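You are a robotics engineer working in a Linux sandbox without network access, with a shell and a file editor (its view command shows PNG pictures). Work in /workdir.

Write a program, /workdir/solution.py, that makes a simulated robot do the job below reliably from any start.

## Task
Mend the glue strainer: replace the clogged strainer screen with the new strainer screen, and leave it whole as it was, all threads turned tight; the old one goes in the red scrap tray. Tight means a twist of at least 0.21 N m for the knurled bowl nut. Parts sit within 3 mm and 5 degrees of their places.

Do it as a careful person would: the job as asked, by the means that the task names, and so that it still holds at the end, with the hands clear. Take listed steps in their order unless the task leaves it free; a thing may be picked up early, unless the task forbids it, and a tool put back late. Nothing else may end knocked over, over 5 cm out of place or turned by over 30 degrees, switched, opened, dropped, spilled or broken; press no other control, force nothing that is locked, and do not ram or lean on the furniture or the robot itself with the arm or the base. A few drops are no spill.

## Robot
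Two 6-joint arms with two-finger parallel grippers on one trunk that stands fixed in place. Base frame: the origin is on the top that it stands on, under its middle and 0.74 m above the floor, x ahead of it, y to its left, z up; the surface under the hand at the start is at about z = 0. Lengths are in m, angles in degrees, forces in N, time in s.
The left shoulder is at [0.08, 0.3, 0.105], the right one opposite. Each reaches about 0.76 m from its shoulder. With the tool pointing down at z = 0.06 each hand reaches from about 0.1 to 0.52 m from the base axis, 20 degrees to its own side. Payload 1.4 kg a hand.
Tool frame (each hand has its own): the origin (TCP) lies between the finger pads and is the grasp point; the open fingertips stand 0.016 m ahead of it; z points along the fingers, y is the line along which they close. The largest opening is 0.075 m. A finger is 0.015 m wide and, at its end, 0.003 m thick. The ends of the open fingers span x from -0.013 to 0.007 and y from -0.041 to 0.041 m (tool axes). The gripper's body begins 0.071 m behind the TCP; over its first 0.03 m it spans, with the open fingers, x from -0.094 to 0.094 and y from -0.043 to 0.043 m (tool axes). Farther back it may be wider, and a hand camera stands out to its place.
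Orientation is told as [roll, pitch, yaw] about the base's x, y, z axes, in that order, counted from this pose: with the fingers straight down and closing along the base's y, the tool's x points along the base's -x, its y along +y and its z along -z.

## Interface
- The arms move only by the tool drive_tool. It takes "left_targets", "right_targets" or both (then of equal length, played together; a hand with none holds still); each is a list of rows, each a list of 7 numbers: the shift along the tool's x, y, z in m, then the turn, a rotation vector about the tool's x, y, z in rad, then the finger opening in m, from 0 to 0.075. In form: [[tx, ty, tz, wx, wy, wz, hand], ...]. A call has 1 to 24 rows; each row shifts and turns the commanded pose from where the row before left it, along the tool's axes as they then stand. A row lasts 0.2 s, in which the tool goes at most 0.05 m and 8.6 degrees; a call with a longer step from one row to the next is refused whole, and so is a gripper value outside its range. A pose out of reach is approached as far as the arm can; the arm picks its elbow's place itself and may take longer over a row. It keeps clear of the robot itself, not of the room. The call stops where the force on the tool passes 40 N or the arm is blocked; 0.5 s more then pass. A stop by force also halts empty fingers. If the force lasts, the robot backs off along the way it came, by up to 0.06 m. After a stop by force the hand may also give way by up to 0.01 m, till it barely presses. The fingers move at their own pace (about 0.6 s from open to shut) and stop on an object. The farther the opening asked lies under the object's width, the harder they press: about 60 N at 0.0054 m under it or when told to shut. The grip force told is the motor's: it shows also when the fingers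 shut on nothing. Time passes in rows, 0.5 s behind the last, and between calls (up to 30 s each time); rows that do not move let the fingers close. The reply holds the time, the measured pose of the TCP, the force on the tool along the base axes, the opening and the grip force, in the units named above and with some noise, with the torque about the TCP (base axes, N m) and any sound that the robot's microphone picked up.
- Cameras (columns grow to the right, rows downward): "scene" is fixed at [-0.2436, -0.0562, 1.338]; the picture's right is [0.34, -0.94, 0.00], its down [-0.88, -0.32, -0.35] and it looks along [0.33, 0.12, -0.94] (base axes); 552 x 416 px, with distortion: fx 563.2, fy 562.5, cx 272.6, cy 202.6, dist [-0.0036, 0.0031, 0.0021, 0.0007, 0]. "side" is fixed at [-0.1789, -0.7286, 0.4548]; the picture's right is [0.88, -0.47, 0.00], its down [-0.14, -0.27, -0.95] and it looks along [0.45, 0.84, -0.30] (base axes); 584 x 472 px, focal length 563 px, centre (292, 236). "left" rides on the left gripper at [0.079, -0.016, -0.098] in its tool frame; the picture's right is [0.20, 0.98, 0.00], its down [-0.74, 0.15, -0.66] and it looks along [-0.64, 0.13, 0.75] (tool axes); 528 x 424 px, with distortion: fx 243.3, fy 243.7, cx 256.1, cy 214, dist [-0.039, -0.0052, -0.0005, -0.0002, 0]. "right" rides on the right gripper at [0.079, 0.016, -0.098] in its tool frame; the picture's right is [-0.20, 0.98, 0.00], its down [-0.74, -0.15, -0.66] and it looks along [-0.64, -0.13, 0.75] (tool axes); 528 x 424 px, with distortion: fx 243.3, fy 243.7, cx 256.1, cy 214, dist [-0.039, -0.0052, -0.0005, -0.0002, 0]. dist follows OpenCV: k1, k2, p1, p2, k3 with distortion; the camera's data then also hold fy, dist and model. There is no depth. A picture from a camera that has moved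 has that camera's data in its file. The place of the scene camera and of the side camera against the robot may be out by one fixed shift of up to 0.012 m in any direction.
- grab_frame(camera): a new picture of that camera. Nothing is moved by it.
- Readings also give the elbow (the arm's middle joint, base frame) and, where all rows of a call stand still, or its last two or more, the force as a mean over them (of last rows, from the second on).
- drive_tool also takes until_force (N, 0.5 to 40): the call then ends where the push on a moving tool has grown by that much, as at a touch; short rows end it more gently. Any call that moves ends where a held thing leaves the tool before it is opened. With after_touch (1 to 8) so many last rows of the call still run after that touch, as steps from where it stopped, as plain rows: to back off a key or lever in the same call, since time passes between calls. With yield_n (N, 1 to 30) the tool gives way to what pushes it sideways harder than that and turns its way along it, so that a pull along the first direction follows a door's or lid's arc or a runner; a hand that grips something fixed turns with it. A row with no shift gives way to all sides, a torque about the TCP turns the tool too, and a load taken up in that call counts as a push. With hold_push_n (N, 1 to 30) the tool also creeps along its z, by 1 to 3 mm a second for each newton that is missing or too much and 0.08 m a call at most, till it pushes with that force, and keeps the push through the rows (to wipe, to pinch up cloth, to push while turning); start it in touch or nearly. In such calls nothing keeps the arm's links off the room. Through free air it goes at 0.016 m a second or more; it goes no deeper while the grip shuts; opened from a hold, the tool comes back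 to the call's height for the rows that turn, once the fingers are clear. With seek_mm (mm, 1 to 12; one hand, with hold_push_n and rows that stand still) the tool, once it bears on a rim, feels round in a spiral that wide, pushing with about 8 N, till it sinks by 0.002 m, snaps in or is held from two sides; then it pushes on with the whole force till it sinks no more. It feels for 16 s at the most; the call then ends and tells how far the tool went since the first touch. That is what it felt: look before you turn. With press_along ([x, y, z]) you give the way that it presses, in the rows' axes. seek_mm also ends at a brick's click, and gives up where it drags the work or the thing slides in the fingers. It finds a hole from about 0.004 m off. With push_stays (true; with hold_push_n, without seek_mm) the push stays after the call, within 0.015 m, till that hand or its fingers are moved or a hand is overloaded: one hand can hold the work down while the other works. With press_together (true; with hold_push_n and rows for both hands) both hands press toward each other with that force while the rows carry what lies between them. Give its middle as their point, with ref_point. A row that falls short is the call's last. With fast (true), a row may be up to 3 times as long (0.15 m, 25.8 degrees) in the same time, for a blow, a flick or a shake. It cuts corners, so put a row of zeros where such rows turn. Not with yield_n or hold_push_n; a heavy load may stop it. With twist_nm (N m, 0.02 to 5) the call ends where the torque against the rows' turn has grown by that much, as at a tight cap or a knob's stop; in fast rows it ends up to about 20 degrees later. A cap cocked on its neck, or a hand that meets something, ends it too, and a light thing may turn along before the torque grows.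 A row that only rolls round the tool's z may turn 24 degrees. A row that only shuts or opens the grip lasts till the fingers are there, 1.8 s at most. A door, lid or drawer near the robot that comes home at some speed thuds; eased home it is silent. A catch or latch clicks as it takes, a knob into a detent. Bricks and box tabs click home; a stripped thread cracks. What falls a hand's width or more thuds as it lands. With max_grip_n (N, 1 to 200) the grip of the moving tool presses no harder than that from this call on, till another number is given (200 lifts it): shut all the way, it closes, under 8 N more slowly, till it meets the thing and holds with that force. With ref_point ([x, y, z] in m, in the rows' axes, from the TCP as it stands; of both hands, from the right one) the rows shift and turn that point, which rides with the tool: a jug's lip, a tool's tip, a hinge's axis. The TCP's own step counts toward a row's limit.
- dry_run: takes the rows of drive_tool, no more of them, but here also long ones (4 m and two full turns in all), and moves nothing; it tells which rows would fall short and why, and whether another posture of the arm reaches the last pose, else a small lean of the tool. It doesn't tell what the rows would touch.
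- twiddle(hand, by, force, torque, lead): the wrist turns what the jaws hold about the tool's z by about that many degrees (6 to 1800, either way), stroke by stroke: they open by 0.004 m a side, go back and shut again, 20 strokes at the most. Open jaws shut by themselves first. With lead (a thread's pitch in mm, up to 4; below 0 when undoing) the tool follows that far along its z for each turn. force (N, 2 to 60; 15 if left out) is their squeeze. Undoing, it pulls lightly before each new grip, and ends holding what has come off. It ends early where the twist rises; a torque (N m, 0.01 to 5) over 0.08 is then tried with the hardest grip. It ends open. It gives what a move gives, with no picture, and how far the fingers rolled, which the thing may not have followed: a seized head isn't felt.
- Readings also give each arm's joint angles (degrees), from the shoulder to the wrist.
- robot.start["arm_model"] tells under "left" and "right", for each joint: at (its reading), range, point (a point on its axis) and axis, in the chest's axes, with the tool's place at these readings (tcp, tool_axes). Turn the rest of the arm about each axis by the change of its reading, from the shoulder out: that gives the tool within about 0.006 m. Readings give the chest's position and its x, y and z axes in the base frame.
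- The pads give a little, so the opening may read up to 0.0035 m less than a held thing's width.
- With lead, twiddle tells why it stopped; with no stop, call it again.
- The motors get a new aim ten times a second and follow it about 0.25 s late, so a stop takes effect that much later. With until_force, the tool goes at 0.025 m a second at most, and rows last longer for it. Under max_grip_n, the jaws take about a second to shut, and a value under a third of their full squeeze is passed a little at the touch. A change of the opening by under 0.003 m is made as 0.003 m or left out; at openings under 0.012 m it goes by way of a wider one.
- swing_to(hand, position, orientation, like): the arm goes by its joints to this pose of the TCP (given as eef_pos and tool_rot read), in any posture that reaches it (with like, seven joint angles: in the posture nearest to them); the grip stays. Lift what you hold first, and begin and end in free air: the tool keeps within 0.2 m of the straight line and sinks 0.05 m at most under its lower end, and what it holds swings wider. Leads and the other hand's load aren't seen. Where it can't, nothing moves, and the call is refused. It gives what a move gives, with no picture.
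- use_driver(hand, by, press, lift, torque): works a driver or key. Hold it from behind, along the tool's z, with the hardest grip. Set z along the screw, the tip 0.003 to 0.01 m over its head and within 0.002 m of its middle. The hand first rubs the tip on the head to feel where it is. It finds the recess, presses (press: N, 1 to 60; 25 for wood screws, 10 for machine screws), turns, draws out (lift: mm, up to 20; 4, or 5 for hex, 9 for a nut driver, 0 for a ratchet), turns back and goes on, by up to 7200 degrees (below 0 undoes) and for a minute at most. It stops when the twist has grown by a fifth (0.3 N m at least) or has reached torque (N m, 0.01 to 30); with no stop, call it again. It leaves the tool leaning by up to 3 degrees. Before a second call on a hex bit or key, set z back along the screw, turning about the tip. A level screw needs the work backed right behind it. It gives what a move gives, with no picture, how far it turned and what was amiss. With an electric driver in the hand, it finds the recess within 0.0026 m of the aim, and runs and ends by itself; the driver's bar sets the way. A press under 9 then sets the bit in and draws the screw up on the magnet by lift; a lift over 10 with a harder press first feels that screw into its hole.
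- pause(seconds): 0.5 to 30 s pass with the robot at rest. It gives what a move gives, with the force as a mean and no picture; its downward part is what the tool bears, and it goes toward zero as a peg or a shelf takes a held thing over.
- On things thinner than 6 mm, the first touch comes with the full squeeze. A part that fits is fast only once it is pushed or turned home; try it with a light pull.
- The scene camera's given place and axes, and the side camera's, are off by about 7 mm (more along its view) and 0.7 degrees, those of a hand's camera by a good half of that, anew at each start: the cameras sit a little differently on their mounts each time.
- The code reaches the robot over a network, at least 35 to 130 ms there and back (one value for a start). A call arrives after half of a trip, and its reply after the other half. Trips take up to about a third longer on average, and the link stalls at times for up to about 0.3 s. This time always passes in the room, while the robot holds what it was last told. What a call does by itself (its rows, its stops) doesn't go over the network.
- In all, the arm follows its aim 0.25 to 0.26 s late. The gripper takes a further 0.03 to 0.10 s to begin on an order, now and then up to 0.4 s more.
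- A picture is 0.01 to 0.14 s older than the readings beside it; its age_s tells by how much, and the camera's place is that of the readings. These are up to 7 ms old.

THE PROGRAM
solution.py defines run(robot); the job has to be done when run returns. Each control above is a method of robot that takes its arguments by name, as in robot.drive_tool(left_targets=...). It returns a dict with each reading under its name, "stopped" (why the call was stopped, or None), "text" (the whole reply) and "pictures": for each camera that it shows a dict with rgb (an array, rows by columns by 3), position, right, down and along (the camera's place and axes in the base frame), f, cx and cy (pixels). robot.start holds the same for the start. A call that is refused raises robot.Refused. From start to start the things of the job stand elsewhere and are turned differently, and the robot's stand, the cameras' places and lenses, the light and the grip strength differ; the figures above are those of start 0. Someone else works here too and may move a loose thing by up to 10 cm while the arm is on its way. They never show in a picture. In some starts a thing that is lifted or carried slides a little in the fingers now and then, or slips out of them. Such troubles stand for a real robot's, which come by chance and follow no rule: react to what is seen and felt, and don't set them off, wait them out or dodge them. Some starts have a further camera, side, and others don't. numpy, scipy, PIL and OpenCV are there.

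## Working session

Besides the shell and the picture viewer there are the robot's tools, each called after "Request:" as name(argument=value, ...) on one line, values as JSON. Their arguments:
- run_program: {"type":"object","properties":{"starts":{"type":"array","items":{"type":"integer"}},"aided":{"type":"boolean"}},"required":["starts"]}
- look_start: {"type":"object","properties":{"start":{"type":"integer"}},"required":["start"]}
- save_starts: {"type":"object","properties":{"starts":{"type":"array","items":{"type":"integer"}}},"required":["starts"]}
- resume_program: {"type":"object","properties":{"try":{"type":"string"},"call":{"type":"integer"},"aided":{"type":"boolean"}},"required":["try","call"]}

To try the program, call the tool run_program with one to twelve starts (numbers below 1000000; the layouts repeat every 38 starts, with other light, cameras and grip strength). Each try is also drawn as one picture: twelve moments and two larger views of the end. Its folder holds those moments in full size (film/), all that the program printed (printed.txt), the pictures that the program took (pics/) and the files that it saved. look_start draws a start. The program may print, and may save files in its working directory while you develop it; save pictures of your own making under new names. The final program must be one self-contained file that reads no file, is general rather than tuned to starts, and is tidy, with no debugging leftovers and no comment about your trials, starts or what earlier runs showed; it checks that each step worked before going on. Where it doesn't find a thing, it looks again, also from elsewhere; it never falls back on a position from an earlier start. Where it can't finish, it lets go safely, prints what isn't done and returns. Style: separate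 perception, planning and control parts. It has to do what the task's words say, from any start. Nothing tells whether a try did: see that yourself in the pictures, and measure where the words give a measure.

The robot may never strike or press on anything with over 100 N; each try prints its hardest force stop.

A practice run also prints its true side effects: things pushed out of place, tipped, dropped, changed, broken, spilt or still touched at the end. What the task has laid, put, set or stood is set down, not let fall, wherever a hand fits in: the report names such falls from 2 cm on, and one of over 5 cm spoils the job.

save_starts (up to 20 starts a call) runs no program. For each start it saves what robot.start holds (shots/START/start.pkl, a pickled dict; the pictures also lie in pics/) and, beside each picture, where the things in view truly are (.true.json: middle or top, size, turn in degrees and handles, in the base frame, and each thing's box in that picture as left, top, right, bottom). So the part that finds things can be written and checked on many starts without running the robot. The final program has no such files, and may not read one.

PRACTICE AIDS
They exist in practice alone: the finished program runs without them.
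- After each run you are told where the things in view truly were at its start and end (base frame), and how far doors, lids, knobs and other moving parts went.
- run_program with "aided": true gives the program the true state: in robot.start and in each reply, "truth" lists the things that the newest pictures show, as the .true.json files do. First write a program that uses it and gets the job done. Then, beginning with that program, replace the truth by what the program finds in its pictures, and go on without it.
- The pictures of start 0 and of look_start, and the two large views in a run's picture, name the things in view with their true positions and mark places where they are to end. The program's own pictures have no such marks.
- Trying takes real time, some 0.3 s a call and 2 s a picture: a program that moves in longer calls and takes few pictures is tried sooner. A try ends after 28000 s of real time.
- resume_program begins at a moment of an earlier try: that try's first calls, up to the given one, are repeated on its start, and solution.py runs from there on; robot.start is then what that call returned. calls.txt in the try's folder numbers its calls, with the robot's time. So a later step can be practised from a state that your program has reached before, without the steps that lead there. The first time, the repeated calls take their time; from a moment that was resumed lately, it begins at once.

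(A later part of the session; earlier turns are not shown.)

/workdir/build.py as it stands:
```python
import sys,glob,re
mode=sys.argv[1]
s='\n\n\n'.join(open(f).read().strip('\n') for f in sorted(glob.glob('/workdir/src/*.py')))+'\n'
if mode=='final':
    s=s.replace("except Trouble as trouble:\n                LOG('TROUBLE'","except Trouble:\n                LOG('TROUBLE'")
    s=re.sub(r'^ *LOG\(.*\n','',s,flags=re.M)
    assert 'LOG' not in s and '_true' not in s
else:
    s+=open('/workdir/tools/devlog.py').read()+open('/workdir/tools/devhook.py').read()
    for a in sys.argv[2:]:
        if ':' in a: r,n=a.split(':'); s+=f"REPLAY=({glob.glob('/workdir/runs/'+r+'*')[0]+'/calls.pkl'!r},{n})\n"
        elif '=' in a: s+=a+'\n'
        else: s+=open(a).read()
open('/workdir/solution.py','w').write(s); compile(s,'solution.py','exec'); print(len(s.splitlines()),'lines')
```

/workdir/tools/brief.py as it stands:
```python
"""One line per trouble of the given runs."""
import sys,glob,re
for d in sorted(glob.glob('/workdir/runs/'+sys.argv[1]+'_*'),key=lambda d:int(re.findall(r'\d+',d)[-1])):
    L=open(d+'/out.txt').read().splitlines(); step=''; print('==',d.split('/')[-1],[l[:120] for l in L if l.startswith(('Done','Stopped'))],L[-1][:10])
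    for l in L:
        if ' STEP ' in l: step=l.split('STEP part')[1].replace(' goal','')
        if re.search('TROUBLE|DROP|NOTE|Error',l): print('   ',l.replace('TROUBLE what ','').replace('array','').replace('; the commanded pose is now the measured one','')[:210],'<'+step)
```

```bash
cd /workdir && python build.py dev tools/x_drop.py "_D.update(chance=0.3,most=2)"
```

```text
2627 lines
```

Request:
run_program(starts=[76,77,78,79,80,81,82,83,85,86,87,88], aided=true)

```text
start 76: the program ran to its end; ended at 811 s after 464 calls; force stops 0; side effects: none; picture: runs/023_start76/film.png
truly, at the start (base frame, m): new strainer screen middle [0.151, 0.245, 0.031], turned -19.0 degrees; blue screen retainer middle [0.17, 0.15, 0.11], turned -90.0 degrees; clear strainer bowl middle [0.17, 0.15, 0.083], turned -90.0 degrees; red sealing collar middle [0.17, 0.15, 0.128], turned -90.0 degrees; knurled bowl nut middle [0.17, 0.15, 0.142], turned -90.0 degrees; clogged strainer screen middle [0.17, 0.15, 0.073], turned -90.0 degrees; red scrap tray inside top [0.2, -0.16, 0.004], turned -90.0 degrees; leaflet middle [0.486, 0.083, 0.133], turned -95.0 degrees; red scrap tray middle [0.2, -0.16, 0.015], turned -90.0 degrees; ink cartridge middle [0.77, 0.05, 0.098], turned -90.0 degrees
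truly, at the end (base frame, m): new strainer screen middle [0.171, 0.15, 0.073], turned 17.0 degrees; blue screen retainer middle [0.17, 0.15, 0.11], turned -87.0 degrees; clear strainer bowl middle [0.17, 0.15, 0.083], turned -135.0 degrees; red sealing collar middle [0.17, 0.151, 0.129], turned -111.0 degrees; knurled bowl nut middle [0.123, 0.273, 0.016], turned 167.0 degrees; clogged strainer screen middle [0.205, -0.168, 0.035], turned -109.0 degrees; red scrap tray inside top [0.2, -0.16, 0.004], turned -90.0 degrees; red scrap tray middle [0.2, -0.16, 0.015], turned -90.0 degrees
Stopped: there is no room to take the nut. Not done: the nut is not in its place; the nut  | troubles 14

start 77: the program ran to its end; ended at 837 s after 455 calls; force stops 0; side effects: none; picture: runs/023_start77/film.png
truly, at the start (base frame, m): new strainer screen middle [0.226, 0.272, 0.031], turned -30.0 degrees; blue screen retainer middle [0.17, 0.15, 0.11], turned -90.0 degrees; clear strainer bowl middle [0.17, 0.15, 0.083], turned -90.0 degrees; red sealing collar middle [0.17, 0.15, 0.128], turned -90.0 degrees; knurled bowl nut middle [0.17, 0.15, 0.142], turned -90.0 degrees; clogged strainer screen middle [0.17, 0.15, 0.073], turned -90.0 degrees; red scrap tray inside top [0.2, -0.16, 0.004], turned -90.0 degrees; leaflet middle [0.437, 0.137, 0.133], turned -84.0 degrees; red scrap tray middle [0.2, -0.16, 0.015], turned -90.0 degrees
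truly, at the end (base frame, m): new strainer screen middle [0.17, 0.15, 0.073], turned -87.0 degrees; blue screen retainer middle [0.17, 0.15, 0.11], turned -82.0 degrees; clear strainer bowl middle [0.17, 0.15, 0.083], turned -79.0 degrees; red sealing collar middle [0.17, 0.15, 0.129], turned -84.0 degrees; knurled bowl nut middle [0.17, 0.15, 0.142], turned -15.0 degrees; clogged strainer screen middle [0.203, -0.163, 0.035], turned -101.0 degrees; red scrap tray inside top [0.2, -0.16, 0.004], turned -90.0 degrees; red scrap tray middle [0.2, -0.16, 0.015], turned -90.0 degrees
Done: the strainer has its new screen and is tight; the old screen is in the tray. | troubles 2

start 78: the program ran to its end; ended at 869 s after 455 calls; force stops 0; side effects: none; picture: runs/023_start78/film.png
truly, at the start (base frame, m): new strainer screen middle [0.007, 0.088, 0.031], turned -155.0 degrees; blue screen retainer middle [0.17, 0.15, 0.11], turned -90.0 degrees; clear strainer bowl middle [0.17, 0.15, 0.083], turned -90.0 degrees; red sealing collar middle [0.17, 0.15, 0.128], turned -90.0 degrees; knurled bowl nut middle [0.17, 0.15, 0.142], turned -90.0 degrees; clogged strainer screen middle [0.17, 0.15, 0.073], turned -90.0 degrees; red scrap tray inside top [0.2, -0.16, 0.004], turned -90.0 degrees; leaflet middle [0.454, 0.24, 0.133], turned -86.0 degrees; red scrap tray middle [0.2, -0.16, 0.015], turned -90.0 degrees
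truly, at the end (base frame, m): new strainer screen middle [0.17, 0.149, 0.073], turned -93.0 degrees; blue screen retainer middle [0.169, 0.15, 0.11], turned -91.0 degrees; clear strainer bowl middle [0.17, 0.15, 0.083], turned -155.0 degrees; red sealing collar middle [0.17, 0.15, 0.129], turned -167.0 degrees; knurled bowl nut middle [0.17, 0.15, 0.142], turned 61.0 degrees; clogged strainer screen middle [0.197, -0.16, 0.035], turned -120.0 degrees; red scrap tray inside top [0.2, -0.16, 0.004], turned -90.0 degrees; leaflet middle [0.454, 0.24, 0.133], turned -86.0 degrees; red scrap tray middle [0.2, -0.16, 0.015], turned -90.0 degrees
Done: the strainer has its new screen and is tight; the old screen is in the tray. | troubles 1

start 79: the program ran to its end; ended at 1256 s after 528 calls; force stops 0; side effects: strainer screen is still touched; picture: runs/023_start79/film.png
truly, at the start (base frame, m): new strainer screen middle [-0.002, -0.11, 0.031], turned -89.0 degrees; blue screen retainer middle [0.12, 0.1, 0.11], turned -90.0 degrees; clear strainer bowl middle [0.12, 0.1, 0.083], turned -90.0 degrees; red sealing collar middle [0.12, 0.1, 0.128], turned -90.0 degrees; knurled bowl nut middle [0.12, 0.1, 0.142], turned -90.0 degrees; clogged strainer screen middle [0.12, 0.1, 0.073], turned -90.0 degrees; red scrap tray inside top [0.126, -0.075, 0.004], turned -94.0 degrees; leaflet middle [0.469, 0.133, 0.133], turned -67.0 degrees; red scrap tray middle [0.126, -0.075, 0.015], turned -94.0 degrees; ink cartridge middle [0.72, -0.05, 0.098], turned -90.0 degrees; ink cartridge middle [0.72, 0.0, 0.098], turned -90.0 degrees
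truly, at the end (base frame, m): new strainer screen middle [-0.001, -0.082, 0.035], turned -97.0 degrees; blue screen retainer middle [0.244, 0.36, 0.006], turned 31.0 degrees; clear strainer bowl middle [0.306, -0.002, 0.041], turned -67.0 degrees; red sealing collar middle [0.229, 0.211, 0.005], turned -15.0 degrees; knurled bowl nut middle [0.26, 0.107, 0.009], turned 2.0 degrees; clogged strainer screen middle [0.124, -0.076, 0.035], turned -156.0 degrees; red scrap tray inside top [0.126, -0.075, 0.004], turned -94.0 degrees
Stopped: the new screen is nowhere to be seen. Not done: the new screen is not in its plac | troubles 4

start 80: the program ran to its end; ended at 880 s after 463 calls; force stops 0; side effects: none; picture: runs/023_start80/film.png
truly, at the start (base frame, m): new strainer screen middle [0.111, -0.007, 0.031], turned -109.0 degrees; blue screen retainer middle [0.17, 0.15, 0.11], turned -90.0 degrees; clear strainer bowl middle [0.17, 0.15, 0.083], turned -90.0 degrees; red sealing collar middle [0.17, 0.15, 0.128], turned -90.0 degrees; knurled bowl nut middle [0.17, 0.15, 0.142], turned -90.0 degrees; clogged strainer screen middle [0.17, 0.15, 0.073], turned -90.0 degrees; red scrap tray inside top [0.2, -0.16, 0.004], turned -90.0 degrees; leaflet middle [0.448, 0.229, 0.133], turned -92.0 degrees; red scrap tray middle [0.2, -0.16, 0.015], turned -90.0 degrees
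truly, at the end (base frame, m): new strainer screen middle [0.17, 0.15, 0.073], turned -40.0 degrees; blue screen retainer middle [0.171, 0.15, 0.11], turned -86.0 degrees; clear strainer bowl middle [0.17, 0.149, 0.083], turned -89.0 degrees; red sealing collar middle [0.17, 0.149, 0.129], turned -175.0 degrees; knurled bowl nut middle [0.17, 0.15, 0.142], turned -46.0 degrees; clogged strainer screen middle [0.199, -0.163, 0.035], turned -119.0 degrees; red scrap tray inside top [0.2, -0.16, 0.004], turned -90.0 degrees; leaflet middle [0.448, 0.229, 0.133], turned -92.0 degrees; red scrap tray middle [0.2, -0.16, 0.015], turned -90.0 degrees
Done: the strainer has its new screen and is tight; the old screen is in the tray. | troubles 2

start 81: the program ran to its end; ended at 872 s after 477 calls; force stops 0; side effects: none; picture: runs/023_start81/film.png
truly, at the start (base frame, m): new strainer screen middle [0.086, 0.079, 0.031], turned 58.0 degrees; blue screen retainer middle [0.17, 0.1, 0.11], turned -90.0 degrees; clear strainer bowl middle [0.17, 0.1, 0.083], turned -90.0 degrees; red sealing collar middle [0.17, 0.1, 0.128], turned -90.0 degrees; knurled bowl nut middle [0.17, 0.1, 0.142], turned -90.0 degrees; clogged strainer screen middle [0.17, 0.1, 0.073], turned -90.0 degrees; red scrap tray inside top [0.167, -0.095, 0.004], turned 148.0 degrees; leaflet middle [0.442, 0.181, 0.133], turned -69.0 degrees; red scrap tray middle [0.167, -0.095, 0.015], turned 148.0 degrees; ink cartridge middle [0.77, -0.05, 0.098], turned -90.0 degrees
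truly, at the end (base frame, m): new strainer screen middle [0.17, 0.1, 0.073], turned 140.0 degrees; blue screen retainer middle [0.17, 0.1, 0.11], turned -112.0 degrees; clear strainer bowl middle [0.17, 0.099, 0.083], turned -87.0 degrees; red sealing collar middle [0.17, 0.099, 0.129], turned 58.0 degrees; knurled bowl nut middle [0.17, 0.1, 0.142], turned -87.0 degrees; clogged strainer screen middle [0.167, -0.097, 0.035], turned -125.0 degrees; red scrap tray inside top [0.167, -0.095, 0.004], turned 148.0 degrees; leaflet middle [0.442, 0.181, 0.133], turned -69.0 degrees
Done: the strainer has its new screen and is tight; the old screen is in the tray. | troubles 2

start 82: the program ran to its end; ended at 745 s after 394 calls; force stops 0; side effects: none; picture: runs/023_start82/film.png
truly, at the start (base frame, m): new strainer screen middle [0.145, -0.178, 0.031], turned -113.0 degrees; blue screen retainer middle [0.17, -0.05, 0.11], turned -90.0 degrees; clear strainer bowl middle [0.17, -0.05, 0.083], turned -90.0 degrees; red sealing collar middle [0.17, -0.05, 0.128], turned -90.0 degrees; knurled bowl nut middle [0.17, -0.05, 0.142], turned -90.0 degrees; clogged strainer screen middle [0.17, -0.05, 0.073], turned -90.0 degrees; red scrap tray inside top [0.2, -0.36, 0.004], turned -90.0 degrees; red scrap tray middle [0.2, -0.36, 0.015], turned -90.0 degrees; leaflet middle [0.38, 0.024, 0.133], turned -69.0 degrees; ink cartridge middle [0.77, -0.2, 0.098], turned -90.0 degrees; ink cartridge middle [0.77, -0.15, 0.098], turned -90.0 degrees
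truly, at the end (base frame, m): new strainer screen middle [0.17, -0.05, 0.073], turned -59.0 degrees; blue screen retainer middle [0.17, -0.05, 0.11], turned -90.0 degrees; clear strainer bowl middle [0.171, -0.05, 0.083], turned -86.0 degrees; red sealing collar middle [0.17, -0.05, 0.129], turned -89.0 degrees; knurled bowl nut middle [0.17, -0.05, 0.142], turned 3.0 degrees; clogged strainer screen middle [0.202, -0.361, 0.035], turned -129.0 degrees; red scrap tray middle [0.2, -0.36, 0.015], turned -90.0 degrees
Done: the strainer has its new screen and is tight; the old screen is in the tray. | troubles 1

start 83: the program ran to its end; ended at 959 s after 515 calls; force stops 0; side effects: none; picture: runs/023_start83/film.png
truly, at the start (base frame, m): new strainer screen middle [0.234, 0.027, 0.031], turned -125.0 degrees; blue screen retainer middle [0.17, 0.15, 0.11], turned -90.0 degrees; clear strainer bowl middle [0.17, 0.15, 0.083], turned -90.0 degrees; red sealing collar middle [0.17, 0.15, 0.128], turned -90.0 degrees; knurled bowl nut middle [0.17, 0.15, 0.142], turned -90.0 degrees; clogged strainer screen middle [0.17, 0.15, 0.073], turned -90.0 degrees; red scrap tray inside top [0.2, -0.16, 0.004], turned -90.0 degrees; leaflet middle [0.434, 0.258, 0.133], turned -82.0 degrees; red scrap tray middle [0.2, -0.16, 0.015], turned -90.0 degrees
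truly, at the end (base frame, m): new strainer screen middle [0.17, 0.15, 0.073], turned -121.0 degrees; blue screen retainer middle [0.169, 0.15, 0.11], turned -130.0 degrees; clear strainer bowl middle [0.17, 0.15, 0.083], turned -92.0 degrees; red sealing collar middle [0.169, 0.15, 0.128], turned -88.0 degrees; knurled bowl nut middle [0.17, 0.15, 0.142], turned -63.0 degrees; clogged strainer screen middle [0.199, -0.163, 0.035], turned -99.0 degrees; red scrap tray inside top [0.2, -0.16, 0.004], turned -90.0 degrees; leaflet middle [0.434, 0.258, 0.133], turned -82.0 degrees; red scrap tray middle [0.2, -0.16, 0.015], turned -90.0 degrees
Done: the strainer has its new screen and is tight; the old screen is in the tray. | troubles 2

start 85: the program ran to its end; ended at 1105 s after 606 calls; force stops 0; side effects: none; picture: runs/023_start85/film.png
truly, at the start (base frame, m): new strainer screen middle [0.071, 0.127, 0.031], turned -94.0 degrees; blue screen retainer middle [0.17, 0.15, 0.11], turned -90.0 degrees; clear strainer bowl middle [0.17, 0.15, 0.083], turned -90.0 degrees; red sealing collar middle [0.17, 0.15, 0.128], turned -90.0 degrees; knurled bowl nut middle [0.17, 0.15, 0.142], turned -90.0 degrees; clogged strainer screen middle [0.17, 0.15, 0.073], turned -90.0 degrees; red scrap tray inside top [0.162, -0.049, 0.004], turned -163.0 degrees; leaflet middle [0.365, 0.278, 0.133], turned -91.0 degrees; red scrap tray middle [0.162, -0.049, 0.015], turned -163.0 degrees
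truly, at the end (base frame, m): new strainer screen middle [0.17, 0.149, 0.073], turned -92.0 degrees; blue screen retainer middle [0.17, 0.149, 0.11], turned -85.0 degrees; clear strainer bowl middle [0.17, 0.15, 0.083], turned 75.0 degrees; red sealing collar middle [0.169, 0.15, 0.129], turned -89.0 degrees; knurled bowl nut middle [0.126, 0.435, 0.009], turned 109.0 degrees; clogged strainer screen middle [0.163, -0.052, 0.035], turned -120.0 degrees; red scrap tray inside top [0.162, -0.049, 0.004], turned -163.0 degrees; leaflet middle [0.365, 0.278, 0.133], turned -91.0 degrees
Stopped: the left arm was held up: left hand out of reach, approached as far as the arm ca | troubles 14

start 86: the program ran to its end; ended at 861 s after 450 calls; force stops 0; side effects: none; picture: runs/023_start86/film.png
truly, at the start (base frame, m): new strainer screen middle [0.261, 0.133, 0.031], turned 5.0 degrees; blue screen retainer middle [0.17, 0.15, 0.11], turned -90.0 degrees; clear strainer bowl middle [0.17, 0.15, 0.083], turned -90.0 degrees; red sealing collar middle [0.17, 0.15, 0.128], turned -90.0 degrees; knurled bowl nut middle [0.17, 0.15, 0.142], turned -90.0 degrees; clogged strainer screen middle [0.17, 0.15, 0.073], turned -90.0 degrees; red scrap tray inside top [0.175, -0.033, 0.004], turned 73.0 degrees; leaflet middle [0.499, 0.162, 0.133], turned -89.0 degrees; red scrap tray middle [0.175, -0.033, 0.015], turned 73.0 degrees; ink cartridge middle [0.77, 0.05, 0.098], turned -90.0 degrees
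truly, at the end (base frame, m): new strainer screen middle [0.17, 0.15, 0.073], turned -5.0 degrees; blue screen retainer middle [0.17, 0.15, 0.11], turned -88.0 degrees; clear strainer bowl middle [0.17, 0.15, 0.083], turned -89.0 degrees; red sealing collar middle [0.17, 0.15, 0.129], turned -58.0 degrees; knurled bowl nut middle [0.17, 0.15, 0.142], turned 39.0 degrees; clogged strainer screen middle [0.176, -0.034, 0.035], turned -96.0 degrees; red scrap tray inside top [0.175, -0.033, 0.004], turned 73.0 degrees
Done: the strainer has its new screen and is tight; the old screen is in the tray. | troubles 1

start 87: the program ran to its end; ended at 999 s after 550 calls; force stops 0; side effects: none; picture: runs/023_start87/film.png
truly, at the start (base frame, m): new strainer screen middle [0.203, 0.054, 0.031], turned 163.0 degrees; blue screen retainer middle [0.17, 0.15, 0.11], turned -90.0 degrees; clear strainer bowl middle [0.17, 0.15, 0.083], turned -90.0 degrees; red sealing collar middle [0.17, 0.15, 0.128], turned -90.0 degrees; knurled bowl nut middle [0.17, 0.15, 0.142], turned -90.0 degrees; clogged strainer screen middle [0.17, 0.15, 0.073], turned -90.0 degrees; red scrap tray inside top [0.2, -0.16, 0.004], turned -90.0 degrees; leaflet middle [0.41, 0.151, 0.133], turned -105.0 degrees; red scrap tray middle [0.2, -0.16, 0.015], turned -90.0 degrees
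truly, at the end (base frame, m): new strainer screen middle [0.17, 0.15, 0.073], turned 174.0 degrees; blue screen retainer middle [0.17, 0.15, 0.11], turned -47.0 degrees; clear strainer bowl middle [0.17, 0.15, 0.083], turned -83.0 degrees; red sealing collar middle [0.17, 0.15, 0.129], turned 167.0 degrees; knurled bowl nut middle [0.17, 0.15, 0.142], turned -159.0 degrees; clogged strainer screen middle [0.195, -0.16, 0.035], turned -90.0 degrees; red scrap tray inside top [0.2, -0.16, 0.004], turned -90.0 degrees; red scrap tray middle [0.2, -0.16, 0.015], turned -90.0 degrees; leaflet middle [0.41, 0.151, 0.133], turned -105.0 degrees
Done: the strainer has its new screen and is tight; the old screen is in the tray. | troubles 3

start 88: the program ran to its end; ended at 780 s after 432 calls; force stops 0; side effects: none; picture: runs/023_start88/film.png
truly, at the start (base frame, m): new strainer screen middle [0.107, 0.167, 0.031], turned -104.0 degrees; blue screen retainer middle [0.17, 0.05, 0.11], turned -90.0 degrees; clear strainer bowl middle [0.17, 0.05, 0.083], turned -90.0 degrees; red sealing collar middle [0.17, 0.05, 0.128], turned -90.0 degrees; knurled bowl nut middle [0.17, 0.05, 0.142], turned -90.0 degrees; clogged strainer screen middle [0.17, 0.05, 0.073], turned -90.0 degrees; red scrap tray inside top [0.2, -0.091, 0.004], turned -6.0 degrees; leaflet middle [0.456, -0.008, 0.133], turned -98.0 degrees; red scrap tray middle [0.2, -0.091, 0.015], turned -6.0 degrees; ink cartridge middle [0.77, -0.1, 0.098], turned -90.0 degrees; ink cartridge middle [0.77, -0.05, 0.098], turned -90.0 degrees
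truly, at the end (base frame, m): new strainer screen middle [0.169, 0.05, 0.073], turned -137.0 degrees; blue screen retainer middle [0.17, 0.05, 0.11], turned -95.0 degrees; clear strainer bowl middle [0.171, 0.05, 0.083], turned -95.0 degrees; red sealing collar middle [0.17, 0.05, 0.129], turned 162.0 degrees; knurled bowl nut middle [0.17, 0.05, 0.142], turned 68.0 degrees; clogged strainer screen middle [0.198, -0.094, 0.035], turned -84.0 degrees; red scrap tray inside top [0.2, -0.091, 0.004], turned -6.0 degrees
Done: the strainer has its new screen and is tight; the old screen is in the tray. | troubles 2
```

```bash
cd /workdir && ls -la solution.py && python tools/brief.py 023 | sed 's/the left arm was held up: INJECTED: the held thing left the tool/INJ/; s/the right arm was held up: INJECTED: the held thing left the tool/INJ/' | uniq -f3 | cut -c1-200
```

```text
-rw-r--r-- 1 agent agent 126886 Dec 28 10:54 solution.py
== 023_start76 ['Stopped: there is no room to take the nut. Not done: the nut is not in its place; the nut has not been tightened'] 463 804.2 
    112 244.6  14 INJ < nut aside
    120 249.9  14 DROP nut tool [309.2 158.3 113. ] | [119. 274.  16.] y167 t90 | [123. 273.  16.] y167 t90 | [123. 273.  16.] y167 t90 < nut aside
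    165 401.9 104 NOTE what found nut tilt 90.0 at [120.5 270.4  -0.1] yaw 77 true [123. 273.  16.] y167 t90 < nut aside
    214 470.9 112 INJ < retainer aside
    222 476.2 112 DROP retainer tool [168.3 150.8 173.2] | [170. 150. 110.] y-89 t0 | [170. 150. 110.] y-89 t0 | [170. 150. 110.] y-89 t0 < retainer aside
    228 482.1 112 NOTE what found retainer tilt 0.0 at [169.6 148.6 104. ] yaw 0 true [170. 150. 110.] y-89 t0 < retainer aside
    290 569.4 122 there is no room to take the new screen < new screen onto the stud
    413 739.1 144 there is no room to take the nut < nut onto the stud
== 023_start77 ['Done: the strainer has its new screen and is tight; the old screen is in the tray.'] 454 835.3 
    131 276.1  17 INJ < collar aside
    139 281.8  17 DROP collar tool [128.6   6.7  41.2] | [124.  11.   5.] y-109 t0 | [124.  11.   5.] y-109 t0 | [124.  11.   5.] y-109 t0 < collar aside
    157 325.9  34 NOTE what found collar tilt 0.0 at [123.9   9.5  -0.2] yaw -0 true [124.  11.   5.] y-109 t0 < collar aside
    174 353.0  35 INJ < bowl aside
    182 358.7  35 DROP bowl tool [168.6 150.4 222.7] | [173. 149.  89.] y-90 t6 | [173. 149.  89.] y-90 t6 | [173. 149.  89.] y-90 t6 < bowl aside
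    188 365.0  36 NOTE what found bowl tilt 0.0 at [176.9 147.   48.4] yaw 0 true [173. 149.  89.] y-90 t6 < bowl aside
== 023_start78 ['Done: the strainer has its new screen and is tight; the old screen is in the tray.'] 454 867.3 
    234 424.8  36 the left arm was held up: stopped in row 7 (left hand): the held thing left the tool < bowl onto the stud
    242 430.2  36 DROP bowl tool [232.2 393.7 142.6] | [201. 431.  28.] y48 t90 | [201. 431.  28.] y48 t90 | [201. 431.  28.] y48 t90 < bowl onto the stud
    290 551.3  81 NOTE what found bowl tilt 90.0 at [196.4 430.2  -0.3] yaw 135 true [201. 431.  28.] y48 t90 < bowl onto the stud
    306 581.5  85 NOTE what aside bowl tilt 90 -> 0 pitch 55 at [249.5 410.1   0. ] < bowl onto the stud
== 023_start79 ['Stopped: the new screen is nowhere to be seen. Not done: the new screen is not in its place; the retainer is not in its '] 527 1250.9
    190 368.5  29 INJ < new screen onto the stud
    198 374.1  29 DROP new screen tool [  -4.  -108.7  137.9] | [ -2. -82.  35.] y-97 t40 | [ -2. -82.  35.] y-97 t40 | [ -2. -82.  35.] y-97 t40 < new screen onto the stud
    327 705.2 160 the new screen is nowhere to be seen < new screen onto the stud
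== 023_start80 ['Done: the strainer has its new screen and is tight; the old screen is in the tray.'] 462 878.4 
    256 468.7  41 INJ < collar onto the stud
    264 474.1  41 DROP collar tool [263.1 272.5 106.6] | [267. 291.   5.] y-104 t0 | [267. 291.   5.] y-104 t0 | [267. 291.   5.] y-104 t0 < collar onto the stud
    307 553.2  63 NOTE what found collar tilt 0.0 at [262.1 292.2   1.8] yaw -0 true [267. 291.   5.] y-104 t0 < collar onto the stud
    319 574.9  65 the collar is not where it was < collar onto the stud
    340 628.6  83 NOTE what found collar tilt 0.0 at [295.3 372.5   1.8] yaw -0 true [299. 370.   5.] y-103 t0 < collar onto the stud
== 023_start81 ['Done: the strainer has its new screen and is tight; the old screen is in the tray.'] 476 871.1 
    108 242.2  16 INJ < collar aside
    116 247.7  16 DROP collar tool [279.7  79.6 123. ] | [290. 240.  13.] y-112 t90 | [290. 240.  13.] y-112 t90 | [290. 240.  13.] y-112 t90 < collar aside
    156 323.8  37 NOTE what found collar tilt 90.0 at [287.3 240.2  -0.1] yaw 158 true [290. 240.  13.] y-112 t90 < collar aside
    171 350.6  38 INJ < bowl aside
    179 356.0  39 DROP bowl tool [166.6 101.9 221. ] | [170. 100. 108.] y-91 t11 | [170. 100. 108.] y-91 t11 | [170. 100. 108.] y-91 t11 < bowl aside
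    185 362.7  39 NOTE what found bowl tilt 0.0 at [165.  106.4  67.4] yaw 1 true [170. 100. 108.] y-91 t11 < bowl aside
    325 567.6  64 NOTE what aside collar tilt -90 -> -90 pitch 19 at [219.  464.7   0. ] < collar onto the stud
    338 588.2  67 NOTE what found collar tilt 90.0 at [217.4 464.1  -3.6] yaw -34 true [223. 463.  13.] y-124 t90 < collar onto the stud
    349 603.0  74 NOTE what aside collar tilt 90 -> 12 pitch 47 at [219.  464.7   0. ] < collar onto the stud
    362 631.3  77 NOTE what found collar tilt 0.0 at [223.6 466.6   1.1] yaw 76 true [228. 466.   5.] y165 t0 < collar onto the stud
== 023_start82 ['Done: the strainer has its new screen and is tight; the old screen is in the tray.'] 393 741.8 
    128 271.7  17 INJ < bowl aside
    136 277.2  17 DROP bowl tool [167.  -54.2 160.3] | [171. -50.  83.] y-91 t0 | [171. -50.  83.] y-91 t0 | [171. -50.  83.] y-91 t0 < bowl aside
    142 284.8  17 NOTE what found bowl tilt 0.0 at [169.5 -49.9  42. ] yaw 0 true [171. -50.  83.] y-91 t0 < bowl aside
    393 741.8  52 NOTE what found clogged screen tilt 0.0 at [ 204.3 -366.5   -2.4] yaw 28 true [ 202. -361.   35.] y-129 t0 < clogged screen into the tray
== 023_start83 ['Done: the strainer has its new screen and is tight; the old screen is in the tray.'] 514 958.2 
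    289 506.2  44 INJ < nut onto the stud
    297 511.7  44 DROP nut tool [244.3 238.7 137.6] | [245. 209.   9.] y0 t180 | [245. 209.   9.] y0 t180 | [245. 209.   9.] y0 t180 < nut onto the stud
    313 563.6  72 NOTE what found nut tilt 180.0 at [243.9 209.5   0.9] yaw 155 true [245. 209.   9.] y0 t180 < nut onto the stud
    328 584.8  76 NOTE what aside nut tilt 180 -> 180 pitch 9 at [173.8 515.    0. ] < nut onto the stud
    330 590.0  76 INJ < nut onto the stud
    338 595.5  76 DROP nut tool [238.9 438.9 111.3] | None | None | None < nut onto the stud
    354 644.0 102 NOTE what found nut tilt 180.0 at [264.4 382.8  -1.3] yaw 15 true None < nut onto the stud
    369 665.4 104 NOTE what aside nut tilt 180 -> -97 pitch -38 at [173.8 530.    0. ] < nut onto the stud
    384 693.3 108 NOTE what found nut tilt -90.0 at [177.9 542.   -4. ] yaw 165 true [178. 541.  16.] y-106 t90 < nut onto the stud
    395 707.3 113 NOTE what aside nut tilt 90 -> 7 pitch 51 at [173.8 515.    0. ] < nut onto the stud
    408 733.7 117 NOTE what found nut tilt 0.0 at [177.9 514.7  -1.8] yaw 92 true [179. 515.   9.] y68 t0 < nut onto the stud
== 023_start85 ['Stopped: the left arm was held up: left hand out of reach, approached as far as the arm can. Not done: the nut is not in'] 605 1100.9
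    226 419.4  34 INJ < retainer onto the stud
    234 424.7  34 DROP retainer tool [287.4 545.8 143.4] | [248. 571.   6.] y22 t0 | [248. 571.   6.] y22 t0 | [248. 571.   6.] y22 t0 < retainer onto the stud
    253 476.8  53 NOTE what found retainer tilt 0.0 at [237.  572.   -0.1] yaw -2 true [248. 571.   6.] y22 t0 < retainer onto the stud
    297 549.1  60 INJ < bowl onto the stud
    305 554.4  60 DROP bowl tool [186.  524.6 169.9] | [116. 476.  28.] y-15 t90 | [116. 476.  28.] y-15 t90 | [116. 476.  28.] y-15 t90 < bowl onto the stud
    325 627.7 101 NOTE what found bowl tilt -90.0 at [107.8 477.1   0.3] yaw 76 true [116. 476.  28.] y-15 t90 < bowl onto the stud
    341 656.0 104 NOTE what aside bowl tilt -90 -> -90 pitch 0 at [114.2 635.6   0. ] < bowl onto the stud
    355 678.9 108 NOTE what found bowl tilt -90.0 at [113.  638.5  -4. ] yaw 1 true [124. 633.  28.] y-90 t90 < bowl onto the stud
    366 694.6 112 NOTE what aside bowl tilt 90 -> 0 pitch 49 at [129.2 560.6   0. ] < bowl onto the stud
    397 739.8 116 the bowl does not go down to its seat < bowl onto the stud
    451 811.9 123 the left arm was held up: stopped in row 8 (left hand): the held thing left the tool < nut onto the stud
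    459 817.1 123 DROP nut tool [171.8 454.1 103.3] | [126. 435.   9.] y109 t180 | [126. 435.   9.] y109 t180 | [126. 435.   9.] y109 t180 < nut onto the stud
    476 870.5 152 NOTE what found nut tilt 180.0 at [118.4 436.7  -0.7] yaw 0 true [126. 435.   9.] y109 t180 < nut onto the stud
    487 891.3 154 the left arm was held up: left hand out of reach, approached as far as the arm can < nut onto the stud
== 023_start86 ['Done: the strainer has its new screen and is tight; the old screen is in the tray.'] 449 859.6 
    104 236.5  14 INJ < nut aside
    112 242.1  14 DROP nut tool [290.1 247.2 108.2] | None | None | None < nut aside
    128 294.9  44 NOTE what found nut tilt 180.0 at [316.9 230.1  -0.7] yaw 167 true None < nut aside
    313 571.2  75 NOTE what aside nut tilt 180 -> -97 pitch -38 at [249.4 350.8   0. ] < nut onto the stud
    327 598.1  79 NOTE what found nut tilt -90.0 at [260.  349.5  -3.3] yaw -87 true [265. 344.  16.] y-179 t90 < nut onto the stud
    338 611.3  85 NOTE what aside nut tilt 90 -> 14 pitch 51 at [249.4 350.8   0. ] < nut onto the stud
    352 640.9  89 NOTE what found nut tilt 0.0 at [243.6 352.2   0.8] yaw -45 true [248. 350.   9.] y127 t0 < nut onto the stud
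== 023_start87 ['Done: the strainer has its new screen and is tight; the old screen is in the tray.'] 549 997.8 
    122 253.0  14 INJ < nut aside
    130 258.7  14 DROP nut tool [234.6 254.7 135.5] | None | None | None < nut aside
    146 310.7  44 NOTE what found nut tilt 180.0 at [238.9 196.1  -2.2] yaw -0 true None < nut aside
    162 334.4  46 INJ < collar aside
    170 340.1  46 DROP collar tool [245.6 234.6 147.6] | [271.  51.   5.] y-148 t180 | [271.  51.   5.] y-148 t180 | [271.  51.   5.] y-148 t180 < collar aside
    186 378.0  62 NOTE what found collar tilt 0.0 at [266.6  50.9  -0.2] yaw -1 true [271.  51.   5.] y-148 t180 < collar aside
    275 516.8  77 the retainer has been moved < retainer onto the stud
    367 647.5  90 NOTE what aside nut tilt 180 -> 180 pitch 11 at [234.6 394.7   0. ] < nut onto the stud
    380 670.6  94 NOTE what found nut tilt 180.0 at [231.7 394.    0.6] yaw 13 true [240. 198.   9.] y57 t180 < nut onto the stud
    391 687.0  96 NOTE what aside nut tilt 180 -> -97 pitch -38 at [234.6 394.7   0. ] < nut onto the stud
    408 720.8 102 NOTE what found nut tilt -90.0 at [237.5 401.2  -2.5] yaw 127 true [240. 198.   9.] y57 t180 < nut onto the stud
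    419 733.4 107 NOTE what aside nut tilt 90 -> 14 pitch 51 at [234.6 394.7   0. ] < nut onto the stud
    432 762.4 111 NOTE what found nut tilt 0.0 at [236.2 391.6  -2.1] yaw 68 true [240. 198.   9.] y57 t180 < nut onto the stud
== 023_start88 ['Done: the strainer has its new screen and is tight; the old screen is in the tray.'] 431 778.2 
    123 266.1  18 INJ < collar aside
    131 271.6  18 DROP collar tool [233.5 151.2 156. ] | [176. 149.   5.] y128 t180 | [176. 149.   5.] y128 t180 | [176. 149.   5.] y128 t180 < collar aside
    147 310.9  34 NOTE what found collar tilt 0.0 at [180.2 147.5  -2.9] yaw 0 true [176. 149.   5.] y128 t180 < collar aside
    161 334.7  35 INJ < bowl aside
    169 340.2  35 DROP bowl tool [168.2  54.3 208.2] | [170.  50. 108.] y-92 t11 | [170.  50. 108.] y-92 t11 | [170.  50. 108.] y-92 t11 < bowl aside
    175 347.2  36 NOTE what found bowl tilt 0.0 at [169.   56.8  67.6] yaw 0 true [170.  50. 108.] y-92 t11 < bowl aside
```

```bash
cd /workdir && awk '$1>=476' runs/023_start85/out.txt | grep -v " sight " | cut -c1-230 | head -40; awk '$1>=476' runs/023_start85/out.txt | grep " grip " | cut -c1-200
```

```text
476 870.5 151 look tool [194.2 402.6 149.9] lag [-2.6  0.  -1.1  0.2] F [-1.2 -0.1 -0.6] M [0.03, 0.03, 0.01] op 0.0497
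476 870.5 152 NOTE what found nut tilt 180.0 at [118.4 436.7  -0.7] yaw 0 true [126. 435.   9.] y109 t180
476 870.5 152 STEP part nut onto the stud
476 870.5 152 viewpoints n 55
476 870.5 152 travel left 2 [ 62.1  -6.3  95.5  86.2 107.9  74. ] 0.03
478 875.5 152 look tool [183.2  91.2 189.1] lag [ 0.6  0.6 -0.1  0.3] F [ 0.4 -0.5  0.6] M [0.0, 0.02, 0.01] op 0.0497
478 875.5 152 viewpoints n 54
478 875.5 153 travel left 3 [ 45.4  -5.9  98.6  84.8  77.9 -72.6] 0.03
480 881.2 153 look tool [232.7 134.5 176. ] lag [ 1.8 -1.3  1.   0.2] F [ 0.9 -1.4  1.1] M [0.03, -0.01, -0.02] op 0.0497
480 881.2 153 onstud part collar xyz [  0.    0.  129.5   0.    0. ] merit 0.8373 fits ['0.86/0.82', '0.88/0.83']
480 881.2 153 STEP part nut onto the stud
481 881.2 154 grip part nut side left room 0.011 play 0.01 tilt 180.0 pitch 45.0 heading -60.0
482 883.1 154 travel left 2 [-105.4  -30.7  136.2   81.9   46.7 -101.5] 0.03
484 888.3 154 look tool [110.6 435.6 100.4] lag [-0.  -0.1 -0.2  0. ] F [ 1.   0.9 -0.1] M [-0.03, 0.01, -0.01] op 0.0527
486 890.2 154 look tool [112.6 434.7  42.5] lag [-1.6  0.1  0.4  0.1] F [-1.3 -0.2  0.6] M [-0.02, 0.03, -0.01] op 0.0527
487 891.3 154 TROUBLE what the left arm was held up: left hand out of reach, approached as far as the arm can
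488 893.3 154 STEP part nut onto the stud
488 893.3 154 viewpoints n 55
488 893.3 154 travel left 2 [ 19.3 -19.4 109.1  78.3  69.1 -56.3] 0.03
490 897.7 154 look tool [242.  210.8 175.5] lag [-1.1  0.3 -1.4  0.1] F [-2.9  0.7 -2.7] M [-0.04, 0.09, 0.0] op 0.0527
490 897.7 154 viewpoints n 53
490 897.7 154 travel left 3 [ 85.4 -11.2  96.7  85.8 114.3  69.5] 0.03
492 902.5 154 look tool [110.2  74.8 199.2] lag [ 2.3  0.9 -3.4  0. ] F [ 0.6  0.3 -1.2] M [0.01, -0.03, -0.04] op 0.0527
492 902.5 155 onstud part collar xyz [  0.    0.  128.5   0.    0. ] merit 0.6322 fits ['0.79/0.69', '0.86/0.83']
492 902.5 155 STEP part nut onto the stud
493 902.5 155 grip part nut side left room 0.0128 play 0.01 tilt 180.0 pitch 45.0 heading -60.0
494 904.3 156 travel left 3 [-103.1  -30.2  136.2   81.3   46.7 -100.9] 0.03
497 911.6 156 look tool [115.7 436.3 101.3] lag [0.7 1.9 1.2 0. ] F [0.4 0.8 0.2] M [0.0, 0.06, 0.04] op 0.0527
499 913.5 156 look tool [113.9 432.4  41.8] lag [ 1.4  0.9  0.9 -0. ] F [0.6 0.7 1.3] M [0.0, -0.01, -0.02] op 0.0527
500 914.5 156 TROUBLE what the left arm was held up: left hand out of reach, approached as far as the arm can
501 916.2 156 STEP part nut onto the stud
501 916.2 156 viewpoints n 54
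501 916.2 156 travel left 2 [ 18.9 -19.5 109.1  78.4  69.  -56.5] 0.03
503 920.7 156 look tool [242.3 209.  175. ] lag [-1.4 -2.  -2.2  0.3] F [ 1.2  0.4 -0.5] M [-0.01, -0.01, 0.0] op 0.0527
503 920.7 156 viewpoints n 53
503 920.7 156 travel left 3 [ 85.4 -11.2  96.7  85.8 114.3  69.4] 0.03
505 925.4 156 look tool [109.   74.  198.9] lag [ 0.6 -0.3 -4.   0. ] F [ 0.2  0.8 -0.7] M [-0.04, 0.04, -0.01] op 0.0527
505 925.4 156 onstud part collar xyz [  0.    0.  128.5   0.    0. ] merit 0.6469 fits ['0.87/0.70', '0.88/0.83']
505 925.4 156 STEP part nut onto the stud
506 925.4 157 grip part nut side left room 0.0115 play 0.01 tilt 180.0 pitch 45.0 heading -60.0
481 881.2 154 grip part nut side left room 0.011 play 0.01 tilt 180.0 pitch 45.0 heading -60.0
493 902.5 155 grip part nut side left room 0.0128 play 0.01 tilt 180.0 pitch 45.0 heading -60.0
506 925.4 157 grip part nut side left room 0.0115 play 0.01 tilt 180.0 pitch 45.0 heading -60.0
519 948.5 159 grip part nut side left room 0.0111 play 0.01 tilt 180.0 pitch 45.0 heading -60.0
532 971.3 161 grip part nut side left room 0.0113 play 0.01 tilt 180.0 pitch 45.0 heading -60.0
545 994.6 163 grip part nut side left room 0.0115 play 0.01 tilt 180.0 pitch 45.0 heading -60.0
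558 1017.6 165 grip part nut side left room 0.0113 play 0.01 tilt 180.0 pitch 45.0 heading -60.0
571 1040.6 167 grip part nut side left room 0.0108 play 0.01 tilt 180.0 pitch 45.0 heading -60.0
584 1063.7 169 grip part nut side left room 0.0118 play 0.01 tilt 180.0 pitch 45.0 heading -60.0
597 1086.8 170 grip part nut side left room 0.0115 play 0.01 tilt 180.0 pitch 45.0 heading -60.0
```

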